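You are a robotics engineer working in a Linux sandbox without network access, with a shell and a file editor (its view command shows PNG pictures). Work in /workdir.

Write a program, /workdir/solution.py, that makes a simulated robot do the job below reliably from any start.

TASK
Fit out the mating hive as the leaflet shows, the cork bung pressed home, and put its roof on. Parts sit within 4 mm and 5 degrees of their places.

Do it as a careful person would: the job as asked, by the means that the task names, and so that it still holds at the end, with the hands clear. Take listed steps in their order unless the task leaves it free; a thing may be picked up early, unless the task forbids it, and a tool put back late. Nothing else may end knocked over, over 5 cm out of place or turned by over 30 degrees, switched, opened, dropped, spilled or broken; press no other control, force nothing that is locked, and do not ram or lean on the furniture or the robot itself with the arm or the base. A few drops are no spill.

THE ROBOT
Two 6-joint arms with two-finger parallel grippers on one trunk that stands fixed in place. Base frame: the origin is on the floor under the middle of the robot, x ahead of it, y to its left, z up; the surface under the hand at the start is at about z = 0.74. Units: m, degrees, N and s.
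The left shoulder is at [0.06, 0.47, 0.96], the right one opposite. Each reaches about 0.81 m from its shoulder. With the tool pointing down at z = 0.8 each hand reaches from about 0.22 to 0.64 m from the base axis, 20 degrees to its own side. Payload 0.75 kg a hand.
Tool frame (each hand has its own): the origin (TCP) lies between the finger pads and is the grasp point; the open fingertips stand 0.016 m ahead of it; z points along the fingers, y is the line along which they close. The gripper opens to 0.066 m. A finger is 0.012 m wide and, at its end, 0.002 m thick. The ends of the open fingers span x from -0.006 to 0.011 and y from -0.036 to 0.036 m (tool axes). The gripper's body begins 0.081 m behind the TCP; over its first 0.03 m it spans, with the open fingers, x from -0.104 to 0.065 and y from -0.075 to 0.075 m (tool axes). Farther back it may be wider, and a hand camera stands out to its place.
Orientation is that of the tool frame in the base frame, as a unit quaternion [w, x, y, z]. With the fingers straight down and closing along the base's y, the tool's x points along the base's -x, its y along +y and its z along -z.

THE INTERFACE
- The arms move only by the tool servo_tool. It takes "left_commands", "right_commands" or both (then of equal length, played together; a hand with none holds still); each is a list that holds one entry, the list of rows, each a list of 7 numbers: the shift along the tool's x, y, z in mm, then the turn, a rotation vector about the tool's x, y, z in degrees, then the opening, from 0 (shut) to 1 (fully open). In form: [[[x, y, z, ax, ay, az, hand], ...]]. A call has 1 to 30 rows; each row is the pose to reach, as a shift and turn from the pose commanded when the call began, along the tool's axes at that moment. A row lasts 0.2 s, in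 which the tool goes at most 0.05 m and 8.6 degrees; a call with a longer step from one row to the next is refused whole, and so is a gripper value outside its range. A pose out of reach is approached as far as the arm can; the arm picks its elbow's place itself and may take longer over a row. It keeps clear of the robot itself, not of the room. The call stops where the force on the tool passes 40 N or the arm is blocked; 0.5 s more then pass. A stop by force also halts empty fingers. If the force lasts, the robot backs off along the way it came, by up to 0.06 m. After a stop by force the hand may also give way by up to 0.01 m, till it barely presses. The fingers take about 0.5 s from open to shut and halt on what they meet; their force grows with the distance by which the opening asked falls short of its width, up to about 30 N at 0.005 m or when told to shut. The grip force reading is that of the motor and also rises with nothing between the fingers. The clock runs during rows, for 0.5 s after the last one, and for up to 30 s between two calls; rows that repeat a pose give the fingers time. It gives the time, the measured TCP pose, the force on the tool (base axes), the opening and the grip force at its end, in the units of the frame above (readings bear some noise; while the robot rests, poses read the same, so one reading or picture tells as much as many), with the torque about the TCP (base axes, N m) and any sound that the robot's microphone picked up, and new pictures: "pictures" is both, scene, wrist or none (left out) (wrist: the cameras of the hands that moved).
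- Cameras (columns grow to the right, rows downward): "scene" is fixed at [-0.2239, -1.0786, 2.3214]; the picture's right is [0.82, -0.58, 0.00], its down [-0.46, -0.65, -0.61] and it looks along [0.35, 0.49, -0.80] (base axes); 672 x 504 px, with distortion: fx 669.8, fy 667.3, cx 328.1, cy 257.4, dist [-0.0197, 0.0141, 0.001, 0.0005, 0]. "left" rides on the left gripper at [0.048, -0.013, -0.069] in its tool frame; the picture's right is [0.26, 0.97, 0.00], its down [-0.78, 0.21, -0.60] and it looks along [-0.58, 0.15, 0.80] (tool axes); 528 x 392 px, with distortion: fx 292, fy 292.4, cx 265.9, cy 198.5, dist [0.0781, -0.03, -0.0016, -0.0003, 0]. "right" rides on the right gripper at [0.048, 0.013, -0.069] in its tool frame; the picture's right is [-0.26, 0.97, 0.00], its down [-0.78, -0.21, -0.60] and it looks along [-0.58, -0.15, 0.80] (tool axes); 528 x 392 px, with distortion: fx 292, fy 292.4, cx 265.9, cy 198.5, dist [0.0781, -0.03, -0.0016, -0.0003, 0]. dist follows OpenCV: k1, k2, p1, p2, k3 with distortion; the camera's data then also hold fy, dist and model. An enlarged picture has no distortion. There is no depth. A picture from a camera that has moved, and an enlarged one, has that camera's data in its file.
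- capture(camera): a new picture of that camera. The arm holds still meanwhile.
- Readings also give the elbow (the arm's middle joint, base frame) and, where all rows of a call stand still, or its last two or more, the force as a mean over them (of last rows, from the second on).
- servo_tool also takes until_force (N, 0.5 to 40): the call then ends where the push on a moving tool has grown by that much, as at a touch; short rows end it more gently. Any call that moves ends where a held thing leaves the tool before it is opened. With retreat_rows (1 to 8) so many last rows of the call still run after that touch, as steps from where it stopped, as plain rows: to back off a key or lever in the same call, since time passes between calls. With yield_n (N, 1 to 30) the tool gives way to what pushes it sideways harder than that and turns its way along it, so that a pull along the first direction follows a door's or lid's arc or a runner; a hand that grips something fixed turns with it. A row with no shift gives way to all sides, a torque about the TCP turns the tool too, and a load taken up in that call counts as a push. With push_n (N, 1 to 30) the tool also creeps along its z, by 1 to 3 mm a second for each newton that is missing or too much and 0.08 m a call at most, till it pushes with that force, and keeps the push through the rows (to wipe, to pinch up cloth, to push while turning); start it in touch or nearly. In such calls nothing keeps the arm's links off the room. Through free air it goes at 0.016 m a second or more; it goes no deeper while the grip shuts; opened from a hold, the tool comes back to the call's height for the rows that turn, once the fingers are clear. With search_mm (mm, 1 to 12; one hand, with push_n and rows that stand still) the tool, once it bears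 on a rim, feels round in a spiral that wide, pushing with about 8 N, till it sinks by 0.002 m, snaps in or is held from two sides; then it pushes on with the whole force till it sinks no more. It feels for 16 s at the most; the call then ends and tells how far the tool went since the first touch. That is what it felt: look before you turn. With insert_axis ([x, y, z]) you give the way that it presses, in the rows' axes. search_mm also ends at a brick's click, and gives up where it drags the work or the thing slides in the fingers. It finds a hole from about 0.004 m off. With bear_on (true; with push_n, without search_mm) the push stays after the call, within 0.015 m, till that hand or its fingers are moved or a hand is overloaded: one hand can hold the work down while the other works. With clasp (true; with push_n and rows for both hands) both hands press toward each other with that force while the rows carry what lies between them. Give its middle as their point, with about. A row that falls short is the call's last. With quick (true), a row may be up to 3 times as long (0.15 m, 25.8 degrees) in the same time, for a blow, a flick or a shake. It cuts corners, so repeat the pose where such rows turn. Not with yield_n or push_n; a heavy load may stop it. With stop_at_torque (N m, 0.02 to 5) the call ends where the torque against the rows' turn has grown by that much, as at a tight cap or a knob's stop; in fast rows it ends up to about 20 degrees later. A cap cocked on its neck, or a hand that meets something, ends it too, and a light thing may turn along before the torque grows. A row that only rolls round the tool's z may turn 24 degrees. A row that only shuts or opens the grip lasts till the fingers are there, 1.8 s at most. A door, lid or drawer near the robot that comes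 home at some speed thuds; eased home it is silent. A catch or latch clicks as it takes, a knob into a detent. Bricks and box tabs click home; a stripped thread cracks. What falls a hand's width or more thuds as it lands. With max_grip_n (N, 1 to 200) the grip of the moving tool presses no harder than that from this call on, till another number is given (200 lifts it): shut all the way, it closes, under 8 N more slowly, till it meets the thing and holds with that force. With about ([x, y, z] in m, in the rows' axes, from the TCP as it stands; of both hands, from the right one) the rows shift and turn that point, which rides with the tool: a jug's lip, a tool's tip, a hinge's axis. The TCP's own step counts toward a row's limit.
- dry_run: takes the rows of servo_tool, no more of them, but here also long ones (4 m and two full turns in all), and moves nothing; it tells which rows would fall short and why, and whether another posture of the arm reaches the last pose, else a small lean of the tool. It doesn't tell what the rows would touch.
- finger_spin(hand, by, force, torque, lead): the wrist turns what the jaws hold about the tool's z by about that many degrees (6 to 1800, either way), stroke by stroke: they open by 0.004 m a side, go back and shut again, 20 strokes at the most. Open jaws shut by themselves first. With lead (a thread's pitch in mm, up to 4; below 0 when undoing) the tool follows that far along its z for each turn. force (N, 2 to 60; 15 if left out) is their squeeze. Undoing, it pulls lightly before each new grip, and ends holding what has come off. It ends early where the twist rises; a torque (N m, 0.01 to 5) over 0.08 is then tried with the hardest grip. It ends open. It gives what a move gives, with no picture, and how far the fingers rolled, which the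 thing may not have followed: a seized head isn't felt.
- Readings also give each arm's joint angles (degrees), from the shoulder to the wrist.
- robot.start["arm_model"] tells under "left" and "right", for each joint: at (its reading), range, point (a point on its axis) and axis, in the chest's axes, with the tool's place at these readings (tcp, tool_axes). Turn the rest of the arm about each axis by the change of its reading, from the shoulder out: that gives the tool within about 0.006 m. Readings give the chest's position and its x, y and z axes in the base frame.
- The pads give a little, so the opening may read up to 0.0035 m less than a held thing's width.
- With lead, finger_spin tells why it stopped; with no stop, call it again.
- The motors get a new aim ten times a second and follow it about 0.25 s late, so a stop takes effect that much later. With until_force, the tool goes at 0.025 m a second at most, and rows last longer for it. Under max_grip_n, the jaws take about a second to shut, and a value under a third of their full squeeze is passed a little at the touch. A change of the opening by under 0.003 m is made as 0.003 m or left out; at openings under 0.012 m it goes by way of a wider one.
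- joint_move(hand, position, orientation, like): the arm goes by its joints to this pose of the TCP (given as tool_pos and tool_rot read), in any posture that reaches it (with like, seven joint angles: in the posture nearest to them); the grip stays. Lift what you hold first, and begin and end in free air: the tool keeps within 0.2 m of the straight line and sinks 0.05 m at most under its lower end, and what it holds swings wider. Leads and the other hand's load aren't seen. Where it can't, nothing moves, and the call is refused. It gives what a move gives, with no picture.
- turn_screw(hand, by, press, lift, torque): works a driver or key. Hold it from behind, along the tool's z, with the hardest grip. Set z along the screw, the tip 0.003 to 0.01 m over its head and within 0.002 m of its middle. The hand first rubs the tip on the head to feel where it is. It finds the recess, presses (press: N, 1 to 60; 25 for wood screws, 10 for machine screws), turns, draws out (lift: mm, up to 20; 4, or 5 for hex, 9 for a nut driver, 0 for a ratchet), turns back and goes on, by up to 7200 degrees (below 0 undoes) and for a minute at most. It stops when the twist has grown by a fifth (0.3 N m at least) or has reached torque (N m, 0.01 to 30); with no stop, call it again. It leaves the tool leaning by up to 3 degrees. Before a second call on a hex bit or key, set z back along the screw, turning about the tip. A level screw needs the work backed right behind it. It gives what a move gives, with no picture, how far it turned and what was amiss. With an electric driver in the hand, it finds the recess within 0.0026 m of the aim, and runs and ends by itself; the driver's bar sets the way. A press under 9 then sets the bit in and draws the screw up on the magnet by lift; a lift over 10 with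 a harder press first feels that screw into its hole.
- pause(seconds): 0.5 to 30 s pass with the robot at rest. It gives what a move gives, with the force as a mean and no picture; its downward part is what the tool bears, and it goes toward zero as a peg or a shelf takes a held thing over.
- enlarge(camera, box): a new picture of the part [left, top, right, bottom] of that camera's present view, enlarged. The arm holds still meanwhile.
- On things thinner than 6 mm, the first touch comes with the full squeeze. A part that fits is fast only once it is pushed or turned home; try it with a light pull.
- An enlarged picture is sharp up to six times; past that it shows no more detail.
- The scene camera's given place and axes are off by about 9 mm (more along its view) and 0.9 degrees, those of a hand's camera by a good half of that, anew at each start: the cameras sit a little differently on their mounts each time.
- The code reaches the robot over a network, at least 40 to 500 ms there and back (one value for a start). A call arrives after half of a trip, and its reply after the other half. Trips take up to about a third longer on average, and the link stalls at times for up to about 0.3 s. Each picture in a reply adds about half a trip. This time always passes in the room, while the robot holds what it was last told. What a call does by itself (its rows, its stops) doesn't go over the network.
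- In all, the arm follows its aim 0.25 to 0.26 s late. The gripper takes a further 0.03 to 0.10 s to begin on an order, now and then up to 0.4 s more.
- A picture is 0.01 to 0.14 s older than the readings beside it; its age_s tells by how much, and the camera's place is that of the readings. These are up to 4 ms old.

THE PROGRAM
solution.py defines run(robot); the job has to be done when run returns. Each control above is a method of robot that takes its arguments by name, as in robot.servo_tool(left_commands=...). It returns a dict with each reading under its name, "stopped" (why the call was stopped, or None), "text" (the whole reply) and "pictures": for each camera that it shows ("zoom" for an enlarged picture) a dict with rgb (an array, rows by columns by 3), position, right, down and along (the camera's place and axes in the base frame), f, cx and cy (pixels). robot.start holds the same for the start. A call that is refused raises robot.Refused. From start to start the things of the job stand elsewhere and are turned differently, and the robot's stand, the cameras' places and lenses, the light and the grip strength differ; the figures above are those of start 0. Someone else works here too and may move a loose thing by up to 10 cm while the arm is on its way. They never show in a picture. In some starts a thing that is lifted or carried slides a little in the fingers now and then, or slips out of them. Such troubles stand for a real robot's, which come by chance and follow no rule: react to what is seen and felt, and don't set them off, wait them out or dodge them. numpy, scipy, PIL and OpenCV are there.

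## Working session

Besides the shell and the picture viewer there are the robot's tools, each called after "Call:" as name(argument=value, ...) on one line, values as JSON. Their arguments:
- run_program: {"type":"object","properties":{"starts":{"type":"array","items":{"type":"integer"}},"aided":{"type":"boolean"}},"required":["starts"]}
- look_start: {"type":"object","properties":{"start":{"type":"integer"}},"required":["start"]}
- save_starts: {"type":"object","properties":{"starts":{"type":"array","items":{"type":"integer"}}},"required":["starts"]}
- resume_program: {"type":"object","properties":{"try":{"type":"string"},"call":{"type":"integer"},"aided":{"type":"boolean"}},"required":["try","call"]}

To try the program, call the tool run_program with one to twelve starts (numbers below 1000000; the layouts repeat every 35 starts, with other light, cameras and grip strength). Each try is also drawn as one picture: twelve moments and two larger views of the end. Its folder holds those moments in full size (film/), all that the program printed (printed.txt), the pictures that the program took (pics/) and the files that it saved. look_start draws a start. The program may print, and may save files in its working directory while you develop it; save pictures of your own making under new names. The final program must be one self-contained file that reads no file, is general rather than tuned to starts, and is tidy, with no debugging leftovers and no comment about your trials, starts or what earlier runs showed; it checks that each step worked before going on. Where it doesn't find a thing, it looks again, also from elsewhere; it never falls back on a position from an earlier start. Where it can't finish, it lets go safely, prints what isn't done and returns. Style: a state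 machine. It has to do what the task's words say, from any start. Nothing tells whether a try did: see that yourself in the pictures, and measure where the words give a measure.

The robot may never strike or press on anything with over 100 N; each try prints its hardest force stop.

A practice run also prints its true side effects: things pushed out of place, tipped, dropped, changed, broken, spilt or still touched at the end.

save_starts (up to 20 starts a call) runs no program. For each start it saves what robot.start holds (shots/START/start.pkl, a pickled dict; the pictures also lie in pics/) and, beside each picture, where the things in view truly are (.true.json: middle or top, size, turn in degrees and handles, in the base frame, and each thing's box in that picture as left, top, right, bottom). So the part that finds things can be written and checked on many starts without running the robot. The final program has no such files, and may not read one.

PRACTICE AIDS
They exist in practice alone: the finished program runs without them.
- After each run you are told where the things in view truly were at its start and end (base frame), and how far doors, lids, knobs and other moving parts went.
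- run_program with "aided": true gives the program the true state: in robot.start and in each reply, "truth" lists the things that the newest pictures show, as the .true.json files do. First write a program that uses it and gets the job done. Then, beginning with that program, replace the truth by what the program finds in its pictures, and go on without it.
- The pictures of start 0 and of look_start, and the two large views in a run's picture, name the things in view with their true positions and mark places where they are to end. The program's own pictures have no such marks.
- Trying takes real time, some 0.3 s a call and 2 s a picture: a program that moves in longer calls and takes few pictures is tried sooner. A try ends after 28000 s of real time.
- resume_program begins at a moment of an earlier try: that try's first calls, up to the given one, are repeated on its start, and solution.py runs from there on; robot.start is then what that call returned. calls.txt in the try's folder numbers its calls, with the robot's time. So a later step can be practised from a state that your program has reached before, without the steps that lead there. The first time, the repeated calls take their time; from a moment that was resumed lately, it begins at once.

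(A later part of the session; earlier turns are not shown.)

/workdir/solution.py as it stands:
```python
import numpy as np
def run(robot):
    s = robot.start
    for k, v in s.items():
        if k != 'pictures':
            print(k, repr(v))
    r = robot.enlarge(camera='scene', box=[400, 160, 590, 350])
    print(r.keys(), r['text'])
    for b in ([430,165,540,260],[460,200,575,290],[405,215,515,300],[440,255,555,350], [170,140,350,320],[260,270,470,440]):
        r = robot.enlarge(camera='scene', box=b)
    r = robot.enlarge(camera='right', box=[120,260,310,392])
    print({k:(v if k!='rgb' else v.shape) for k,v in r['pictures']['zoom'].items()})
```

View /workdir/pics/scenes_0.png

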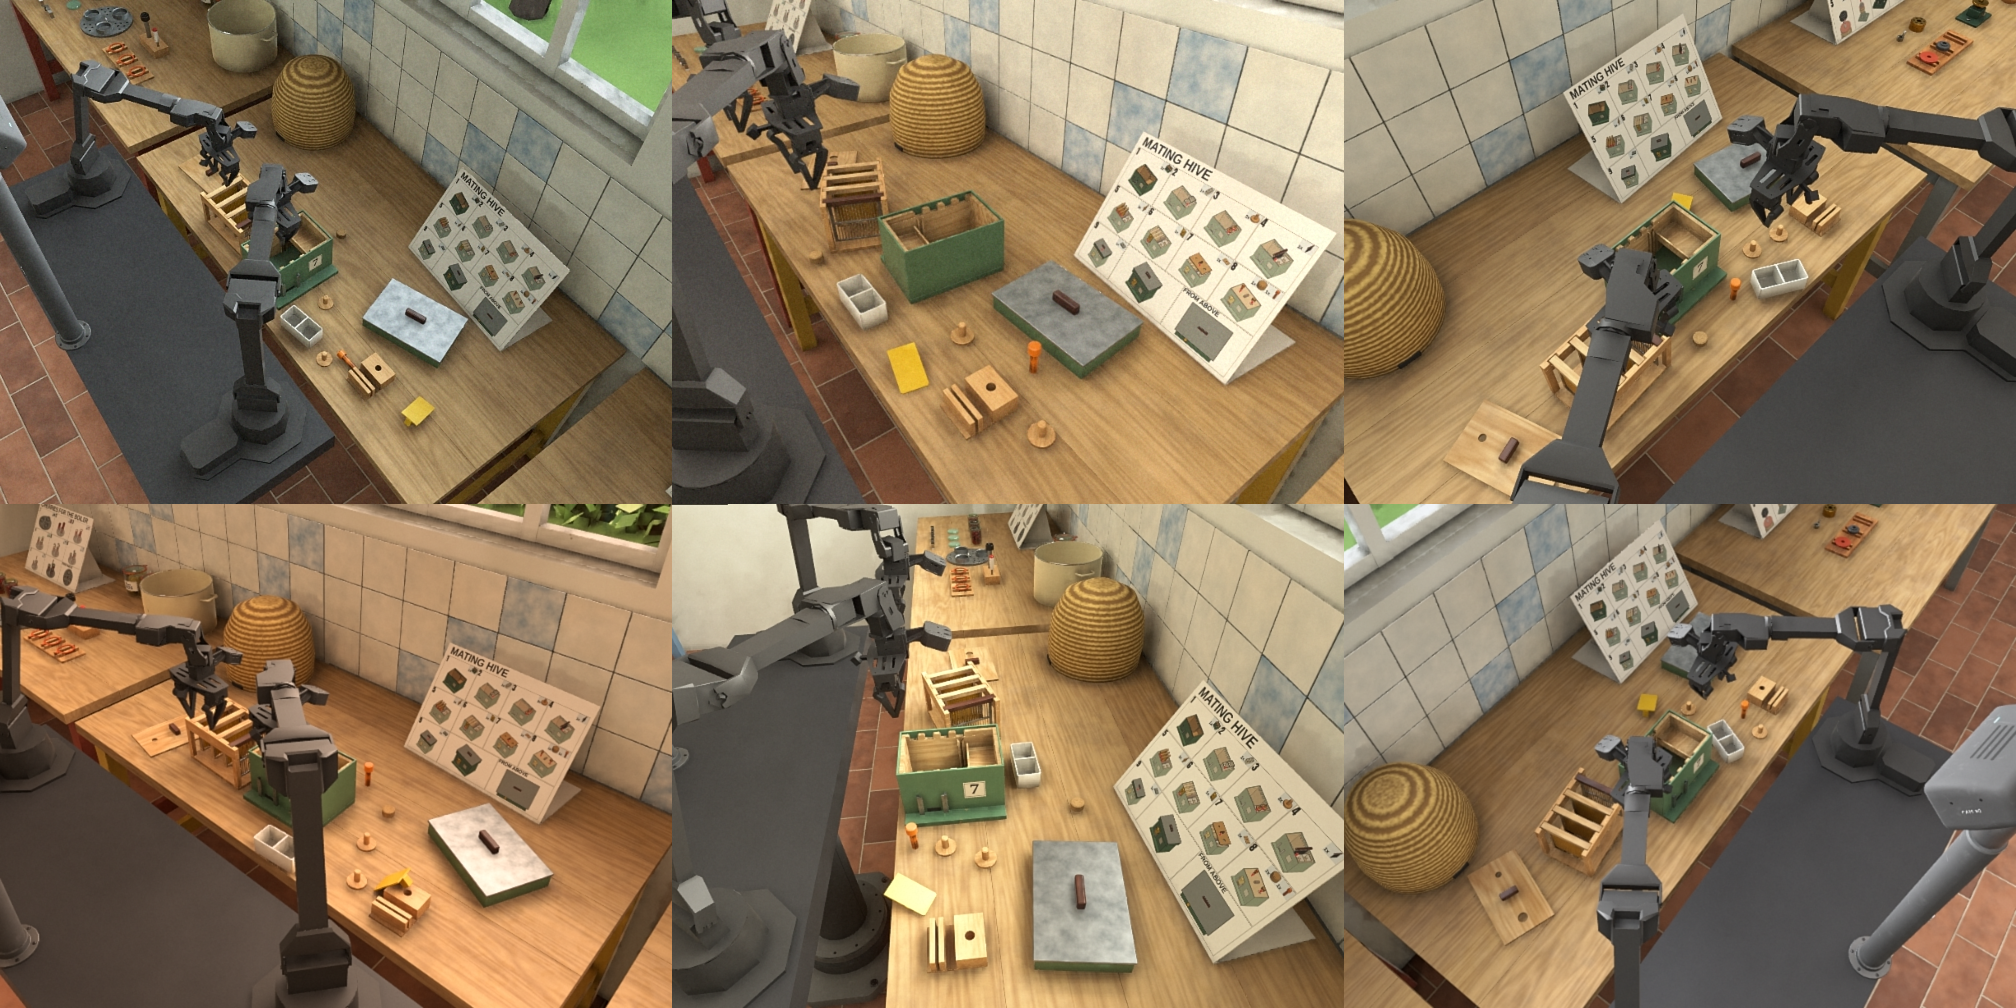

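View /workdir/pics/scenes_6.png

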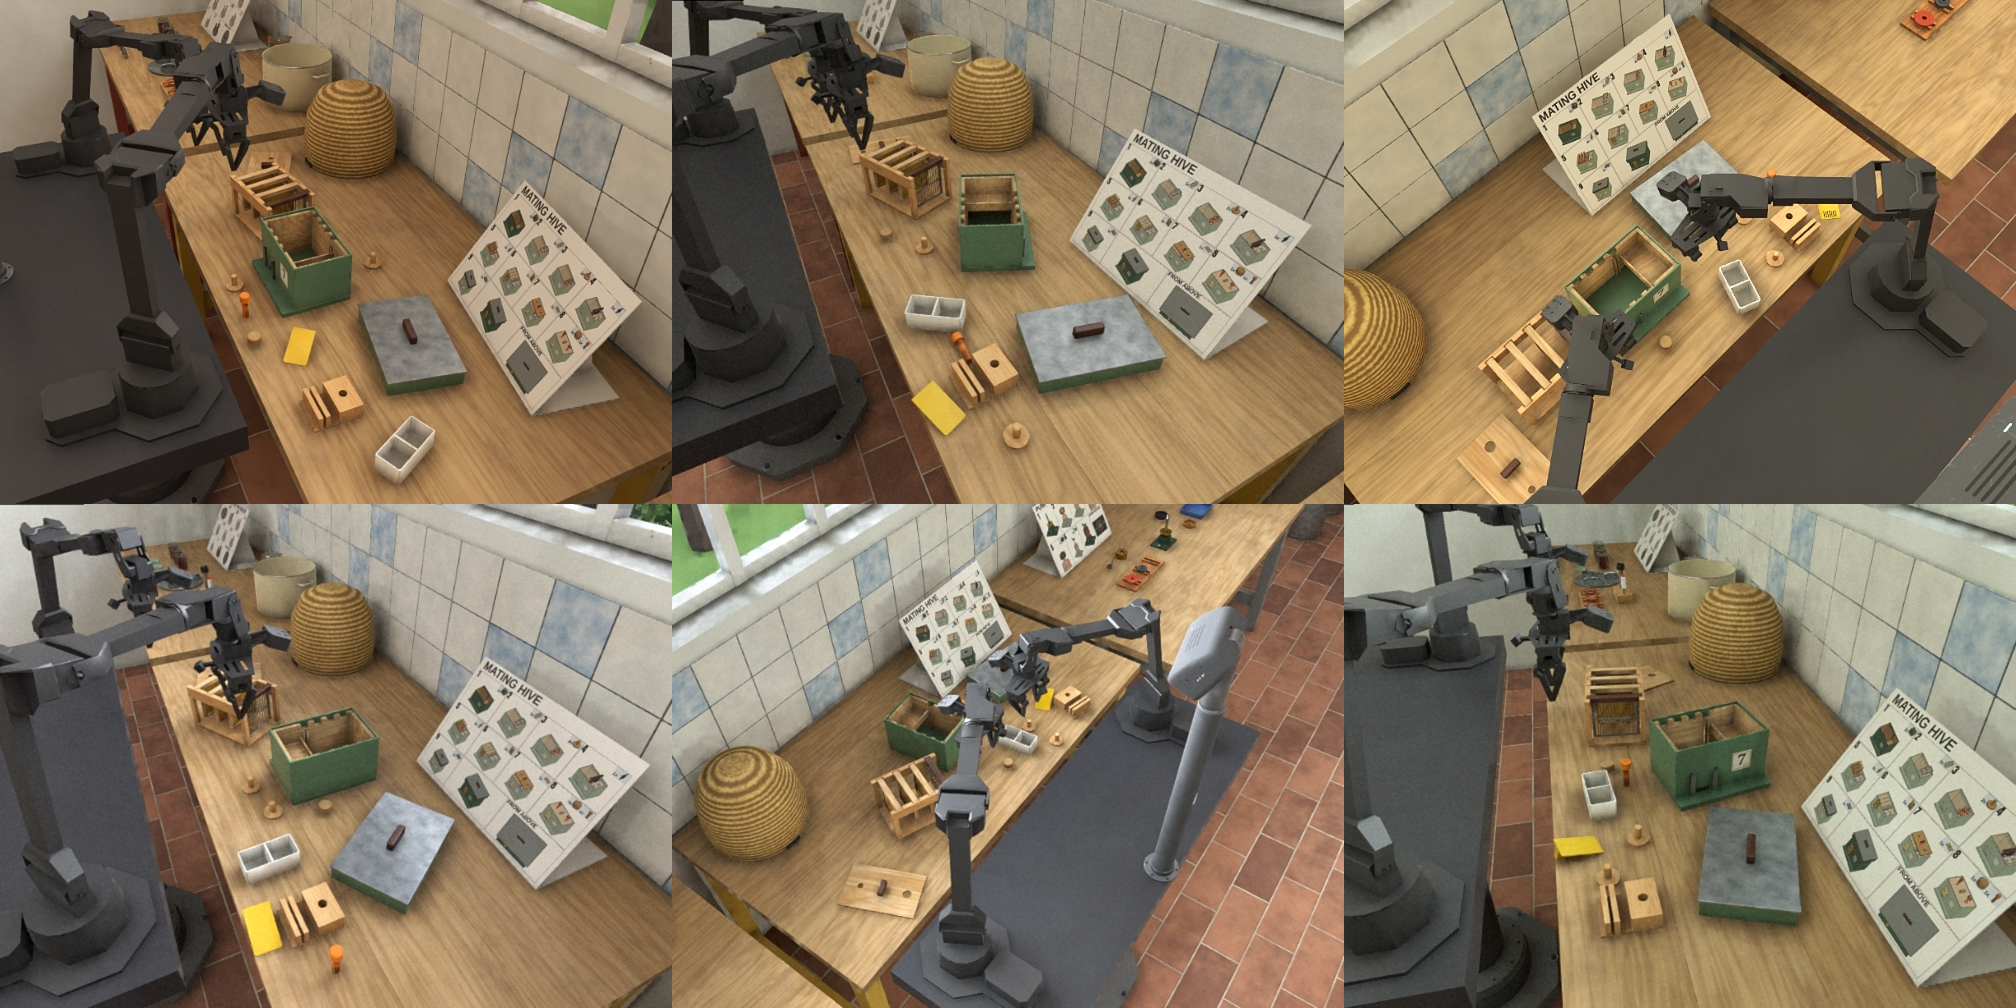

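View /workdir/pics/scenes_12.png

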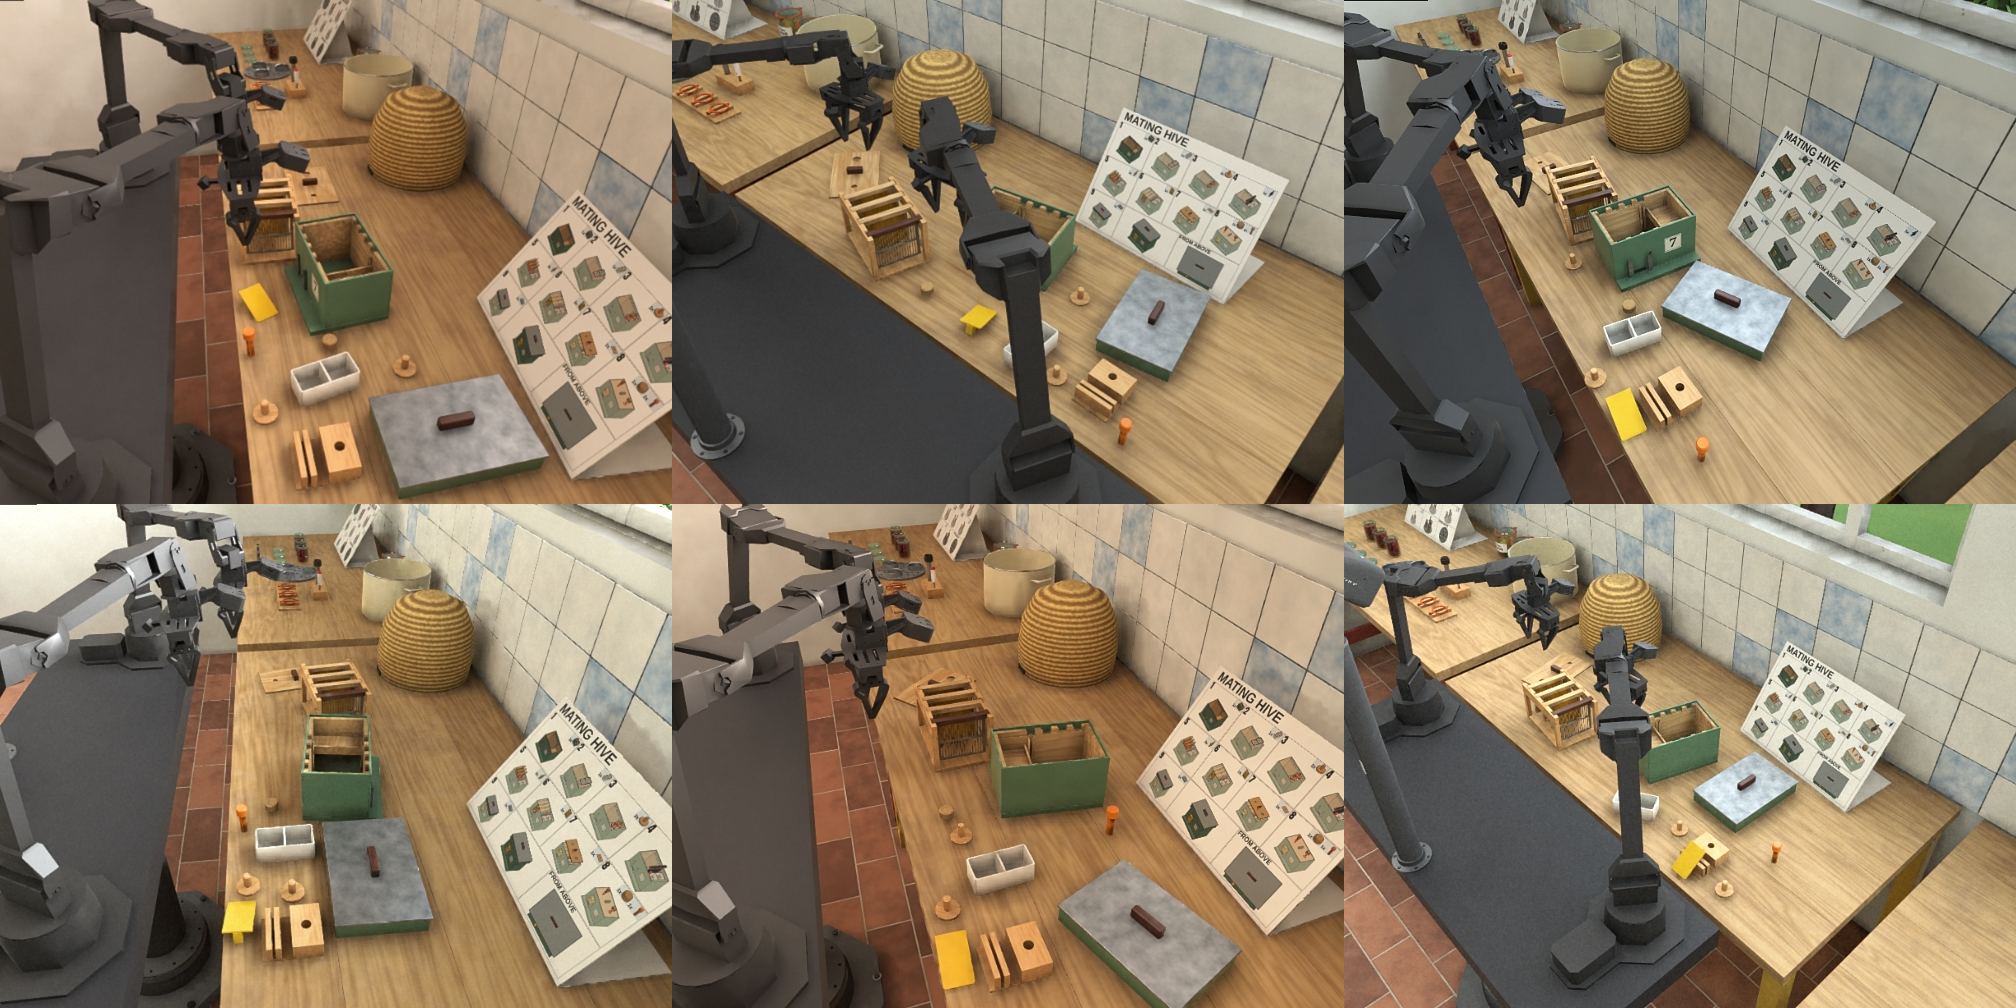

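```bash
cd /workdir; cat > show2.py <<'EOF'
import json,sys,glob,pickle,numpy as np
names=['hive box','frame stand','syrup feeder','feeder float','entrance slide','crown board','queen cage','hive roof','cork bung','slotted block']
D={}
for s in range(35):
    try: 
        th={}
        for c in ['scene','left','right']:
            for t in json.load(open(f'shots/{s}/pics/000_{c}.true.json'))['things']:
                th[(t['name'],tuple(t['centre']))]=t
        D[s]=list(th.values())
    except: continue
print(set(t['name'] for s in D for t in D[s]))
for n in names:
    print(n)
    print('  '+' | '.join('%d: %.2f %.2f %.3f y%d t%d'%(s,*t['centre'],t['yaw'],t['tilt']) for s in D for t in D[s] if t['name']==n))
for s in D:
    p=pickle.load(open(f'shots/{s}/start.pkl','rb'))
    c=p['pictures']['scene']
    print(s,p['left_tool_pos'],p['right_tool_pos'],p['chest position'],c['position'],c['f'], c['rgb'].shape, p['pictures']['left']['f'], p['arm_model']['left']['point'][1])
print(p['pictures']['left'].keys())
EOF
python3 show2.py
```

```text
{'feeder float', 'crown board', 'comb frame', 'cork bung', 'slotted block', 'frame stand', 'queen cage', 'hive box', 'entrance slide', 'hive roof', 'queen excluder', 'syrup feeder'}
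hive box
  0: 0.40 -0.10 0.805 y3 t0 | 1: 0.55 -0.15 0.805 y175 t0 | 2: 0.51 -0.16 0.805 y-88 t0 | 3: 0.48 -0.02 0.805 y-88 t0 | 4: 0.42 -0.10 0.805 y0 t0 | 5: 0.42 -0.17 0.805 y-90 t0 | 6: 0.45 -0.17 0.805 y-90 t0 | 7: 0.62 -0.29 0.805 y65 t0 | 8: 0.48 -0.06 0.805 y-91 t0 | 9: 0.59 -0.19 0.805 y179 t0 | 10: 0.61 -0.07 0.805 y6 t0 | 11: 0.64 -0.12 0.805 y11 t0 | 12: 0.51 -0.02 0.805 y-84 t0 | 13: 0.56 -0.02 0.805 y101 t0 | 14: 0.57 -0.13 0.805 y-4 t0 | 15: 0.55 -0.09 0.805 y81 t0 | 16: 0.66 -0.12 0.805 y172 t0 | 17: 0.54 -0.06 0.805 y163 t0 | 18: 0.53 -0.24 0.805 y-166 t0 | 19: 0.53 -0.03 0.805 y3 t0
frame stand
  0: 0.37 0.13 0.802 y-85 t0 | 1: 0.47 0.09 0.802 y-113 t0 | 2: 0.42 0.08 0.802 y-85 t0 | 3: 0.48 0.22 0.802 y-92 t0 | 4: 0.45 0.16 0.802 y-74 t0 | 5: 0.50 0.09 0.802 y-82 t0 | 6: 0.47 0.08 0.802 y-80 t0 | 7: 0.49 -0.00 0.802 y-67 t0 | 8: 0.49 0.19 0.802 y-90 t0 | 9: 0.46 0.09 0.802 y-59 t0 | 10: 0.47 0.16 0.802 y-113 t0 | 11: 0.46 0.15 0.802 y-96 t0 | 12: 0.39 0.22 0.802 y-93 t0 | 13: 0.37 0.24 0.802 y-110 t0 | 14: 0.50 0.09 0.802 y-98 t0 | 15: 0.56 0.20 0.802 y-83 t0 | 16: 0.51 0.10 0.802 y-90 t0 | 17: 0.39 0.26 0.802 y-97 t0 | 18: 0.43 0.05 0.802 y-112 t0
syrup feeder
  0: 0.31 -0.28 0.762 y10 t0 | 1: 0.35 -0.18 0.762 y-180 t0 | 2: 0.34 -0.34 0.762 y152 t0 | 3: 0.32 -0.12 0.762 y-176 t0 | 4: 0.58 -0.04 0.762 y-179 t0 | 5: 0.37 -0.34 0.762 y-116 t0 | 6: 0.43 -0.71 0.762 y-64 t0 | 7: 0.39 -0.47 0.762 y55 t0 | 8: 0.32 -0.25 0.762 y-112 t0 | 9: 0.38 -0.41 0.762 y-89 t0 | 10: 0.38 -0.22 0.762 y-84 t0 | 11: 0.39 -0.16 0.762 y4 t0 | 12: 0.44 -0.26 0.762 y-78 t0 | 13: 0.34 -0.23 0.762 y-91 t0 | 14: 0.42 -0.34 0.762 y81 t0 | 15: 0.41 -0.26 0.762 y-90 t0 | 16: 0.49 -0.33 0.762 y-88 t0 | 17: 0.33 -0.16 0.762 y31 t0 | 18: 0.38 -0.40 0.762 y-94 t0 | 19: 0.36 -0.23 0.762 y-22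 t0
feeder float
  0: 0.30 -0.39 0.758 y133 t0 | 0: 0.41 -0.24 0.758 y-104 t0 | 1: 0.45 -0.61 0.758 y-138 t0 | 1: 0.47 -0.36 0.758 y-96 t0 | 2: 0.44 -0.36 0.758 y-83 t0 | 2: 0.43 -0.45 0.758 y58 t0 | 3: 0.47 -0.23 0.758 y-99 t0 | 3: 0.37 -0.29 0.758 y-109 t0 | 4: 0.39 -0.24 0.758 y89 t0 | 4: 0.47 -0.28 0.758 y8 t0 | 5: 0.31 -0.43 0.758 y-83 t0 | 5: 0.52 -0.39 0.758 y-101 t0 | 6: 0.30 -0.13 0.758 y39 t0 | 6: 0.64 -0.18 0.758 y-134 t0 | 7: 0.45 -0.24 0.758 y-165 t0 | 7: 0.41 -0.77 0.758 y-75 t0 | 8: 0.31 -0.37 0.758 y134 t0 | 8: 0.44 -0.40 0.758 y24 t0 | 9: 0.41 -0.18 0.758 y-145 t0 | 9: 0.43 -0.28 0.758 y69 t0 | 10: 0.29 -0.30 0.758 y-87 t0 | 10: 0.39 -0.30 0.758 y-80 t0 | 11: 0.38 -0.37 0.758 y85 t0 | 11: 0.45 -0.28 0.758 y-76 t0 | 12: 0.33 -0.30 0.758 y174 t0 | 12: 0.59 -0.25 0.758 y147 t0 | 13: 0.33 -0.31 0.758 y-77 t0 | 13: 0.53 -0.22 0.758 y-55 t0 | 14: 0.31 -0.39 0.758 y113 t0 | 14: 0.40 -0.06 0.758 y-84 t0 | 15: 0.33 -0.34 0.758 y33 t0 | 15: 0.41 -0.36 0.758 y-155 t0 | 16: 0.38 -0.38 0.758 y-35 t0 | 16: 0.45 -0.21 0.758 y145 t0 | 17: 0.36 -0.29 0.758 y136 t0 | 17: 0.31 -0.50 0.758 y125 t0 | 18: 0.32 -0.21 0.758 y-162 t0 | 18: 0.29 -0.52 0.758 y-19 t0 | 19: 0.39 -0.55 0.758 y4 t0 | 19: 0.46 -0.29 0.758 y-93 t0
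entrance slide
  0: 0.40 -0.65 0.744 y-79 t71 | 1: 0.35 -0.37 0.744 y168 t71 | 2: 0.64 -0.32 0.744 y31 t71 | 3: 0.41 -0.36 0.765 y5 t41 | 4: 0.32 -0.35 0.744 y-118 t71 | 5: 0.63 -0.33 0.744 y-150 t71 | 6: 0.36 -0.39 0.744 y142 t71 | 7: 0.32 -0.66 0.744 y-158 t71 | 8: 0.32 -0.57 0.753 y-129 t90 | 9: 0.32 -0.54 0.744 y177 t71 | 10: 0.42 -0.43 0.744 y21 t71 | 11: 0.33 -0.29 0.744 y-74 t71 | 12: 0.34 -0.03 0.744 y-157 t71 | 13: 0.33 -0.09 0.744 y-76 t71 | 14: 0.32 -0.49 0.744 y174 t71 | 15: 0.32 -0.42 0.744 y-3 t71 | 16: 0.37 -0.48 0.744 y176 t71 | 17: 0.30 -0.39 0.764 y89 t52 | 18: 0.32 -0.72 0.744 y-108 t71 | 19: 0.57 -0.44 0.744 y77 t71
crown board
  0: 0.41 0.38 0.752 y-83 t0 | 1: 0.52 0.40 0.752 y60 t0 | 2: 0.44 0.31 0.752 y-159 t0 | 3: 0.45 0.44 0.752 y-10 t0 | 4: 0.49 0.46 0.752 y95 t0 | 5: 0.55 0.33 0.752 y160 t0 | 6: 0.56 0.37 0.752 y-116 t0 | 7: 0.51 0.30 0.752 y-7 t0 | 8: 0.38 0.38 0.752 y3 t0 | 9: 0.51 0.37 0.752 y-16 t0 | 10: 0.38 0.42 0.752 y-157 t0 | 11: 0.54 0.38 0.752 y26 t0 | 12: 0.54 0.45 0.752 y89 t0 | 13: 0.51 0.53 0.752 y47 t0 | 14: 0.49 0.35 0.752 y-82 t0 | 15: 0.47 0.44 0.752 y9 t0 | 16: 0.52 0.37 0.752 y38 t0 | 17: 0.54 0.49 0.752 y-169 t0 | 18: 0.42 0.35 0.752 y16 t0 | 19: 0.52 0.42 0.752 y17 t0
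queen cage
  0: 0.35 -0.43 0.749 y4 t85 | 1: 0.53 -0.50 0.773 y161 t0 | 2: 0.38 -0.24 0.773 y-39 t0 | 3: 0.64 -0.10 0.773 y44 t0 | 4: 0.33 -0.23 0.773 y-42 t0 | 5: 0.38 -0.46 0.773 y-64 t0 | 6: 0.29 -0.24 0.773 y104 t0 | 7: 0.41 -0.56 0.749 y6 t85 | 8: 0.46 -0.51 0.773 y-120 t0 | 9: 0.41 -0.66 0.773 y-89 t0 | 10: 0.60 -0.22 0.773 y54 t0 | 11: 0.45 -0.11 0.773 y-119 t0 | 12: 0.31 -0.16 0.773 y16 t0 | 13: 0.29 -0.49 0.773 y135 t0 | 14: 0.40 -0.63 0.773 y74 t0 | 15: 0.32 -0.19 0.773 y-40 t0 | 16: 0.73 -0.29 0.773 y85 t0 | 17: 0.47 -0.52 0.773 y20 t0 | 18: 0.27 -0.62 0.773 y-5 t0 | 19: 0.45 -0.52 0.773 y109 t0
hive roof
  0: 0.57 -0.44 0.771 y-70 t0 | 1: 0.65 -0.44 0.771 y-86 t0 | 2: 0.61 -0.55 0.771 y81 t0 | 3: 0.62 -0.45 0.771 y-116 t0 | 4: 0.63 -0.41 0.771 y81 t0 | 5: 0.61 -0.60 0.771 y95 t0 | 6: 0.57 -0.47 0.771 y78 t0 | 7: 0.62 -0.67 0.771 y166 t0 | 8: 0.58 -0.35 0.771 y85 t0 | 9: 0.62 -0.49 0.771 y-147 t0 | 10: 0.59 -0.47 0.771 y81 t0 | 11: 0.63 -0.40 0.771 y70 t0 | 12: 0.62 -0.41 0.771 y-179 t0 | 13: 0.57 -0.39 0.771 y-170 t0 | 14: 0.63 -0.39 0.771 y118 t0 | 15: 0.56 -0.35 0.771 y-91 t0 | 16: 0.67 -0.53 0.771 y-69 t0 | 17: 0.58 -0.32 0.771 y178 t0 | 18: 0.55 -0.59 0.771 y-80 t0 | 19: 0.62 -0.30 0.771 y-175 t0
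cork bung
  0: 0.59 -0.07 0.751 y36 t0 | 1: 0.34 0.02 0.751 y8 t0 | 2: 0.36 -0.11 0.751 y-40 t0 | 3: 0.58 -0.21 0.751 y-44 t0 | 4: 0.68 -0.17 0.751 y99 t0 | 6: 0.28 -0.33 0.751 y-49 t0 | 7: 0.38 -0.16 0.751 y-89 t0 | 8: 0.35 -0.04 0.751 y79 t0 | 9: 0.54 -0.32 0.751 y37 t0 | 10: 0.35 -0.13 0.751 y-45 t0 | 11: 0.42 -0.04 0.751 y143 t0 | 12: 0.47 -0.17 0.751 y175 t0 | 13: 0.32 0.05 0.751 y-1 t0 | 14: 0.45 -0.26 0.751 y128 t0 | 15: 0.38 -0.13 0.751 y153 t0 | 16: 0.43 -0.14 0.751 y74 t0 | 17: 0.54 0.14 0.751 y104 t0 | 18: 0.36 -0.12 0.751 y167 t0 | 19: 0.34 -0.06 0.751 y-134 t0
slotted block
  3: 0.37 -0.40 0.757 y-87 t0 | 4: 0.41 -0.46 0.757 y-90 t0 | 5: 0.35 -0.56 0.757 y-90 t0 | 8: 0.33 -0.47 0.757 y-92 t0 | 9: 0.41 -0.56 0.757 y-90 t0 | 11: 0.41 -0.46 0.757 y-90 t0 | 12: 0.41 -0.41 0.757 y-90 t0 | 17: 0.34 -0.40 0.757 y-91 t0 | 19: 0.41 -0.41 0.757 y-90 t0
0 [0.3288, 0.1324, 0.9935] [0.3028, -0.1838, 1.074] [-0.0002, -0.0, 0.96] [-0.2239 -1.0786  2.3214] 669.8 (504, 672, 3) 292.0 [0.06, 0.47, 0.0]
1 [0.2754, 0.0907, 1.0649] [0.3115, -0.1688, 1.0542] [0.0002, 0.0001, 0.9598] [ 0.1197 -0.9541  1.4733] 539.8 (504, 672, 3) 292.0 [0.06, 0.47, 0.0]
2 [0.3494, 0.0592, 0.991] [0.3348, -0.2509, 1.0796] [-0.0002, -0.0, 0.9601] [0.0252 0.2947 1.7678] 550.9 (504, 672, 3) 292.0 [0.06, 0.47, 0.0]
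3 [0.332, 0.1241, 0.9925] [0.3349, -0.1152, 0.9932] [0.0001, -0.0, 0.9601] [-0.3329 -0.8414  1.7392] 635.2 (504, 672, 3) 292.0 [0.06, 0.47, 0.0]
4 [0.3252, 0.1415, 1.0601] [0.3339, -0.1178, 1.0265] [0.0001, 0.0, 0.96] [ 0.4486 -0.8629  1.5337] 477.1 (504, 672, 3) 292.0 [0.06, 0.47, 0.0]
5 [0.3513, 0.0396, 0.9914] [0.3832, -0.2752, 1.0514] [-0.0, -0.0001, 0.9601] [-0.088   0.543   2.1257] 607.9 (504, 672, 3) 292.0 [0.06, 0.47, 0.0]
6 [0.2812, 0.0696, 1.052] [0.2968, -0.1934, 1.1215] [0.0001, -0.0, 0.9599] [ 0.0144 -1.2805  1.7131] 644.4 (504, 672, 3) 292.0 [0.06, 0.47, 0.0]
7 [0.3484, 0.0645, 0.9932] [0.3513, -0.2264, 1.0533] [0.0001, 0.0, 0.96] [ 0.2011 -1.0999  1.4675] 468.6 (504, 672, 3) 292.0 [0.06, 0.47, 0.0]
8 [0.3332, 0.1203, 1.0225] [0.3755, -0.1844, 1.0137] [0.0001, -0.0, 0.9601] [0.0096 0.2557 2.2098] 669.8 (504, 672, 3) 292.0 [0.06, 0.47, 0.0]
9 [0.2848, 0.0544, 1.062] [0.3993, -0.2323, 1.0209] [-0.0001, -0.0001, 0.96] [ 0.2462 -0.979   1.5014] 464.2 (504, 672, 3) 292.0 [0.06, 0.47, 0.0]
10 [0.2716, 0.1023, 1.0679] [0.2709, -0.1027, 1.0734] [0.0001, 0.0, 0.96] [-0.4146  0.9675  2.2845] 669.8 (504, 672, 3) 292.0 [0.06, 0.47, 0.0]
11 [0.3176, 0.1581, 1.0499] [0.3232, -0.1443, 1.0206] [0.0002, 0.0001, 0.9599] [ 0.3544 -1.0295  1.4581] 538.6 (504, 672, 3) 292.0 [0.06, 0.47, 0.0]
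12 [0.3257, 0.1393, 1.0142] [0.3309, -0.1256, 1.0131] [0.0001, 0.0001, 0.9601] [ 0.309  -0.8578  1.4998] 521.5 (504, 672, 3) 292.0 [0.06, 0.47, 0.0]
13 [0.3404, 0.243, 1.0614] [0.2765, -0.0867, 1.0785] [-0.0001, 0.0001, 0.9599] [-0.3578 -0.7563  1.8245] 669.8 (504, 672, 3) 292.0 [0.06, 0.47, 0.0]
14 [0.3419, 0.0936, 0.9928] [0.2929, -0.1992, 1.1031] [-0.0001, -0.0001, 0.96] [ 0.1975 -0.877   1.5522] 462.4 (504, 672, 3) 292.0 [0.06, 0.47, 0.0]
15 [0.328, 0.1342, 1.0539] [0.2602, -0.1268, 1.0811] [0.0001, 0.0002, 0.9602] [ 0.403  -0.9461  1.4973] 510.2 (504, 672, 3) 292.0 [0.06, 0.47, 0.0]
16 [0.3418, 0.0912, 0.9942] [0.3169, -0.1577, 1.0478] [0.0, -0.0001, 0.96] [ 0.2914 -1.0027  1.5317] 563.7 (504, 672, 3) 292.0 [0.06, 0.47, 0.0]
17 [0.3018, 0.1863, 1.1154] [0.3383, -0.1029, 1.0443] [0.0, 0.0001, 0.96] [-0.4434 -1.0922  2.0312] 669.8 (504, 672, 3) 292.0 [0.06, 0.47, 0.0]
18 [0.3411, 0.0949, 1.0264] [0.2805, -0.2172, 1.124] [0.0, 0.0, 0.9601] [ 0.175  -0.7737  1.8091] 457.5 (504, 672, 3) 292.0 [0.06, 0.47, 0.0]
19 [0.3305, 0.7125, 1.0187] [0.3741, -0.1867, 0.9943] [-0.0001, 0.0001, 0.9599] [ 0.3298 -0.6183  1.8527] 351.4 (504, 672, 3) 292.0 [0.06, 0.47, 0.0]
dict_keys(['position', 'right', 'down', 'along', 'f', 'cx', 'cy', 'fy', 'dist', 'model', 'age_s', 'rgb'])
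```

```bash
cd /workdir; python3 -c "
import numpy, scipy, cv2, PIL; print(numpy.__version__, scipy.__version__, cv2.__version__, PIL.__version__)"; pip list 2>/dev/null | head -40; which gcc g++ cc
mkdir -p dev; cat > dev/lib0.py <<'EOF'
import numpy as np, pickle, cv2
from scipy.spatial.transform import Rotation as Rot
def q2R(q): return Rot.from_quat([q[1],q[2],q[3],q[0]]).as_matrix()
DOWN=np.diag([-1.,1,-1])
def Rz(a): return Rot.from_euler('z',a,degrees=True).as_matrix()
def Ry(a): return Rot.from_euler('y',a,degrees=True).as_matrix()
def Rx(a): return Rot.from_euler('x',a,degrees=True).as_matrix()
class Arm:
    def __init__(s,robot,side,log):
        s.r=robot; s.side=side; s.log=log; s.upd(robot.start); s.cp,s.cR=s.p.copy(),s.R.copy(); s.g=1.0
    def upd(s,r):
        s.last=r
        if s.side+'_tool_pos' in r:
            s.p=np.array(r[s.side+'_tool_pos']); s.R=q2R(r[s.side+'_tool_rot']); s.q=r[s.side+'_joint angles']; s.F=np.array(r[s.side+'_wrist_force'])
    def go(s,p,R=None,g=None,step=0.035,astep=7,hold=0,**kw):
        p=np.array(p,float); R=s.cR if R is None else R
        if g is not None: s.g=g
        d=s.cR.T@(p-s.cp); w=Rot.from_matrix(s.cR.T@R).as_rotvec(degrees=True)
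        n=int(max(1,np.ceil(np.linalg.norm(d)/step),np.ceil(np.linalg.norm(w)/astep)))
        if n+hold>30:
            s.go(s.cp+(p-s.cp)/2,s.cR@Rot.from_rotvec(w/2,degrees=True).as_matrix(),step=step,astep=astep)
            return s.go(p,R,step=step,astep=astep,hold=hold,**kw)
        rows=[[*map(float,d*1000*k/n),*map(float,w*k/n),s.g] for k in list(range(1,n+1))+[n]*hold]
        r=s.r.servo_tool(**{s.side+'_commands':[rows]},**kw)
        s.cp,s.cR=p,R; s.upd(r)
        s.log.append(dict(kind='go',side=s.side,cp=p,cR=R,r={k:v for k,v in r.items() if k!='pictures'}))
        print(s.side,'cmd',p.round(4),'err mm',((s.p-p)*1000).round(1),'deg',Rot.from_matrix(s.R@R.T).as_rotvec(degrees=True).round(1),'q',s.q,'F',s.F,r['stopped'])
        return r
    def cam_at(s,eye,target,yaw=None):
        "tool pose that puts the camera at eye looking at target"
        sg=1 if s.side=='left' else -1
        c=np.array([.048,-.013*sg,-.069]); al=np.array([-.58,.15*sg,.8]); al/=np.linalg.norm(al)
        d=np.array(target,float)-eye; d/=np.linalg.norm(d)
        az=np.degrees(np.arctan2(d[1],d[0])) if yaw is None else yaw
        R0=Rz(az-15*sg)@DOWN
        a=R0@al; ax=np.cross(a,d); ang=np.arctan2(np.linalg.norm(ax),a@d)
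        R=Rot.from_rotvec(ax/(np.linalg.norm(ax)+1e-12)*ang).as_matrix()@R0
        return np.array(eye)-R@c,R
    def snap(s,box=None,tag=''):
        r=s.r.capture(camera=s.side) if box is None else s.r.enlarge(camera=s.side,box=box)
        pic=r['pictures'][s.side if box is None else 'zoom']
        s.log.append(dict(kind='pic',side=s.side,pic=pic,p=s.p,R=s.R,q=s.q,tag=tag,truth=r.get('truth')))
        return pic
EOF
cat > dev/e1.py <<'EOF'
def run(robot):
    log=[]; L=Arm(robot,'left',log); R=Arm(robot,'right',log)
    p,Ro=R.cam_at([0.50,-0.42,1.10],[0.82,-0.42,0.88])
    R.go(p,Ro)
    R.snap()
    print(robot.capture(camera='scene')['text'])
    p,Ro=R.cam_at([0.50,-0.42,1.10],[0.82,-0.42,1.02])
    R.go(p,Ro)
    R.snap()
    pickle.dump(log,open('log.pkl','wb'))
EOF
cat dev/lib0.py dev/e1.py > solution.py
```

```text
2.3.5 1.16.1 4.12.0 12.3.0which: no gcc in (/usr/local/sbin:/usr/local/bin:/usr/sbin:/usr/bin:/sbin:/bin)
which: no g++ in (/usr/local/sbin:/usr/local/bin:/usr/sbin:/usr/bin:/sbin:/bin)
which: no cc in (/usr/local/sbin:/usr/local/bin:/usr/sbin:/usr/bin:/sbin:/bin)
```

Call:
run_program(starts=[0], aided=true)

```text
start 0: the program ran to its end; ended at 6 s after 5 calls; force stops 0; side effects: none; picture: runs/003_start0/film.png
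truly, at the start (base frame, m): hive box middle [0.395, -0.098, 0.805], turned 3.0 degrees; comb frame middle [0.361, 0.202, 0.814], turned -85.0 degrees; comb frame middle [0.365, 0.153, 0.814], turned -85.0 degrees; comb frame middle [0.369, 0.103, 0.814], turned -85.0 degrees; queen excluder middle [0.373, 0.053, 0.809], turned -85.0 degrees; syrup feeder middle [0.306, -0.278, 0.762], turned 10.0 degrees; feeder float middle [0.304, -0.387, 0.758], turned 133.0 degrees; feeder float middle [0.411, -0.244, 0.758], turned -104.0 degrees; entrance slide middle [0.404, -0.647, 0.744], turned -79.0 degrees; crown board middle [0.409, 0.383, 0.752], turned -83.0 degrees; queen cage middle [0.349, -0.43, 0.749], turned 4.0 degrees; hive roof middle [0.566, -0.444, 0.771], turned -70.0 degrees; cork bung middle [0.595, -0.071, 0.751], turned 36.0 degrees; frame stand middle [0.367, 0.128, 0.802], turned -85.0 degrees
truly, at the end (base frame, m): hive box middle [0.395, -0.098, 0.805], turned 3.0 degrees; comb frame middle [0.361, 0.202, 0.814], turned -85.0 degrees; comb frame middle [0.365, 0.153, 0.814], turned -85.0 degrees; comb frame middle [0.369, 0.103, 0.814], turned -85.0 degrees; queen excluder middle [0.373, 0.053, 0.809], turned -85.0 degrees; syrup feeder middle [0.306, -0.278, 0.762], turned 10.0 degrees; feeder float middle [0.304, -0.387, 0.758], turned 133.0 degrees; feeder float middle [0.411, -0.244, 0.758], turned -104.0 degrees; entrance slide middle [0.404, -0.647, 0.744], turned -79.0 degrees; crown board middle [0.409, 0.383, 0.752], turned -83.0 degrees; queen cage middle [0.349, -0.43, 0.749], turned 4.0 degrees; hive roof middle [0.566, -0.444, 0.771], turned -70.0 degrees; cork bung middle [0.595, -0.071, 0.751], turned 36.0 degrees; frame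 stand middle [0.367, 0.128, 0.802], turned -85.0 degrees; leaflet middle [0.813, -0.439, 0.873], turned -94.0 degrees; slotted block middle [0.367, -0.503, 0.757], turned -88.0 degrees
right cmd [ 0.5692 -0.4206  1.0505] err mm [-4.1 -0.7 -2.9] deg [ 0.5  0.9 -0.2] q [6.2, 17.5, 0.0, 70.6, -1.8, 74.3, -8.1] F [-14.6  -1.7  -5.1] None
taken
right cmd [ 0.5821 -0.4206  1.0779] err mm [  4.2  -0.5 -15.7] deg [ 0.4  2.1 -0. ] q [6.8, 9.8, 0.0, 84.7, -5.2, 48.7, -5.6] F [16.   0.8  3.5] None
```

```bash
cd /workdir; ls runs/003_start0 runs/003_start0/pics; python3 -c "
from PIL import Image
import glob
f=sorted(glob.glob('runs/003_start0/pics/00[1-9]*.png'))
W=Image.new('RGB',(528*2+672,504))
x=0
for n in f:
    im=Image.open(n); W.paste(im,(x,0)); x+=im.width
W.save('pics/a.png')"
```

```text
runs/003_start0:
calls.txt
film
film.png
log.pkl
pics
printed.txt
solution.py

runs/003_start0/pics:
000_left.json
000_left.png
000_right.json
000_right.png
000_scene.json
000_scene.png
002_right.json
002_right.png
003_scene.json
003_scene.png
005_right.json
005_right.png
```

View /workdir/pics/a.png

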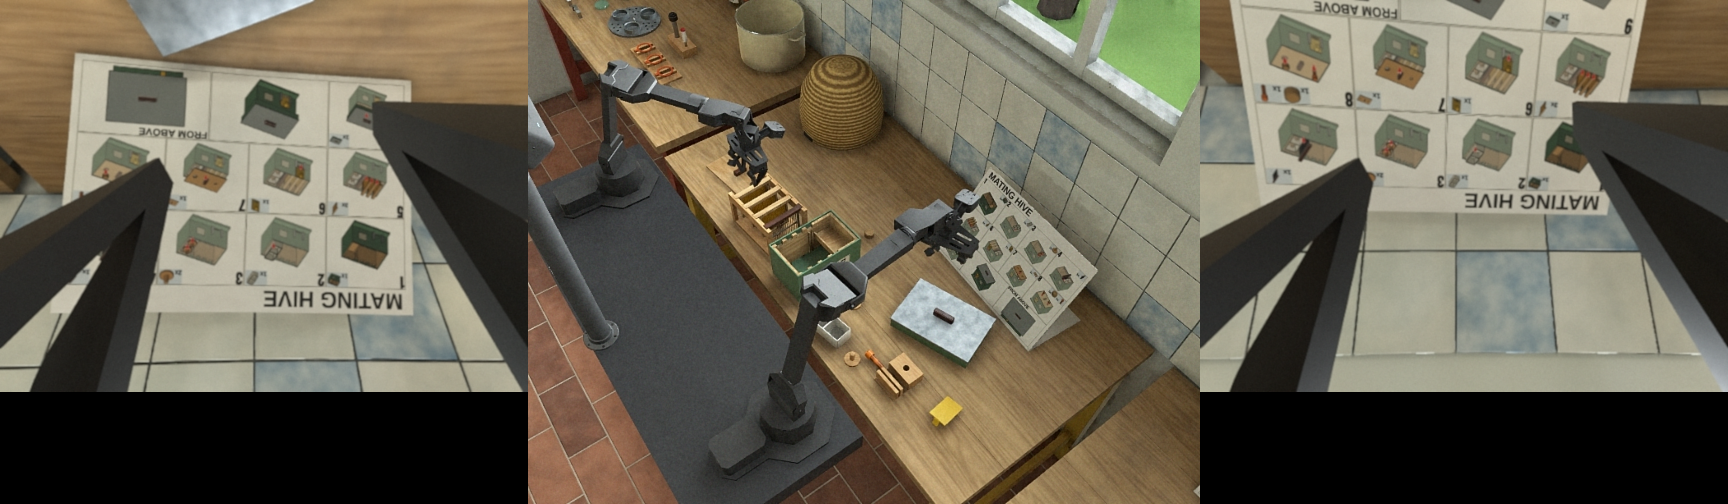

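```bash
cd /workdir; cat > dev/e2.py <<'EOF'
def run(robot):
    for y in (140,200,260,320):
        for x in (405,490,575):
            robot.enlarge(camera='scene',box=[x,y,x+96,y+72])
    for b in ([190,170,350,310],[120,140,240,260],[200,330,360,450]):
        robot.enlarge(camera='scene',box=b)
EOF
cat dev/e2.py > solution.py
```

```text
(no output)
```

Call:
run_program(starts=[1], aided=true)

```text
start 1: the program ran to its end; ended at 6 s after 15 calls; force stops 0; side effects: none; picture: runs/004_start1/film.png
truly, at the start (base frame, m): hive box middle [0.55, -0.149, 0.805], turned 175.0 degrees; comb frame middle [0.501, 0.163, 0.814], turned -113.0 degrees; comb frame middle [0.482, 0.117, 0.814], turned -113.0 degrees; comb frame middle [0.463, 0.071, 0.814], turned -113.0 degrees; queen excluder middle [0.444, 0.025, 0.809], turned -113.0 degrees; syrup feeder middle [0.354, -0.18, 0.762], turned -180.0 degrees; feeder float middle [0.453, -0.607, 0.758], turned -138.0 degrees; feeder float middle [0.47, -0.358, 0.758], turned -96.0 degrees; entrance slide middle [0.348, -0.371, 0.744], turned 168.0 degrees; crown board middle [0.52, 0.398, 0.752], turned 60.0 degrees; queen cage middle [0.525, -0.498, 0.773], turned 161.0 degrees; hive roof middle [0.65, -0.437, 0.771], turned -86.0 degrees; cork bung middle [0.336, 0.02, 0.751], turned 8.0 degrees; frame stand middle [0.472, 0.094, 0.802], turned -113.0 degrees
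truly, at the end (base frame, m): hive box middle [0.55, -0.149, 0.805], turned 175.0 degrees; comb frame middle [0.501, 0.163, 0.814], turned -113.0 degrees; comb frame middle [0.482, 0.117, 0.814], turned -113.0 degrees; comb frame middle [0.463, 0.071, 0.814], turned -113.0 degrees; queen excluder middle [0.444, 0.025, 0.809], turned -113.0 degrees; syrup feeder middle [0.354, -0.18, 0.762], turned -180.0 degrees; feeder float middle [0.453, -0.607, 0.758], turned -138.0 degrees; feeder float middle [0.47, -0.358, 0.758], turned -96.0 degrees; entrance slide middle [0.348, -0.371, 0.744], turned 168.0 degrees; crown board middle [0.52, 0.398, 0.752], turned 60.0 degrees; queen cage middle [0.525, -0.498, 0.773], turned 161.0 degrees; hive roof middle [0.65, -0.437, 0.771], turned -86.0 degrees; cork bung middle [0.336, 0.02, 0.751], turned 8.0 degrees; frame stand middle [0.472, 0.094, 0.802], turned -113.0 degrees
```

```bash
cd /workdir; python3 - <<'EOF'
import cv2, json, numpy as np, glob
d=sorted(glob.glob('runs/*_start1'))[-1]
c0=json.load(open(d+'/pics/000_scene.json'))
S=6.0
W=np.zeros((int(270*S),int(290*S),3),np.uint8)
for i in range(1,13):
    j=json.load(open(d+'/pics/%03d_zoom.json'%i)); im=cv2.imread(d+'/pics/%03d_zoom.png'%i)
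    k=c0['f']*S/j['f']
    M=np.array([[k,0,(c0['cx']-395)*S-k*j['cx']],[0,k,(c0['cy']-130)*S-k*j['cy']]])
    w=cv2.warpAffine(im,M,W.shape[1::-1]); m=cv2.warpAffine(np.ones(im.shape[:2],np.uint8),M,W.shape[1::-1],flags=0)
    m=cv2.erode(m,np.ones((3,3)))
    W[m>0]=w[m>0]
cv2.imwrite('pics/leaf.png',W); print(j)
EOF
```

```text
{'position': [0.1197, -0.9541, 1.4733], 'right': [0.8033, -0.5956, 0.0], 'down': [-0.3607, -0.4864, -0.7958], 'along': [0.474, 0.6392, -0.6055], 'f': 3742.9, 'cx': -1716.7, 'cy': -435.3, 'age_s': 0.041}
```

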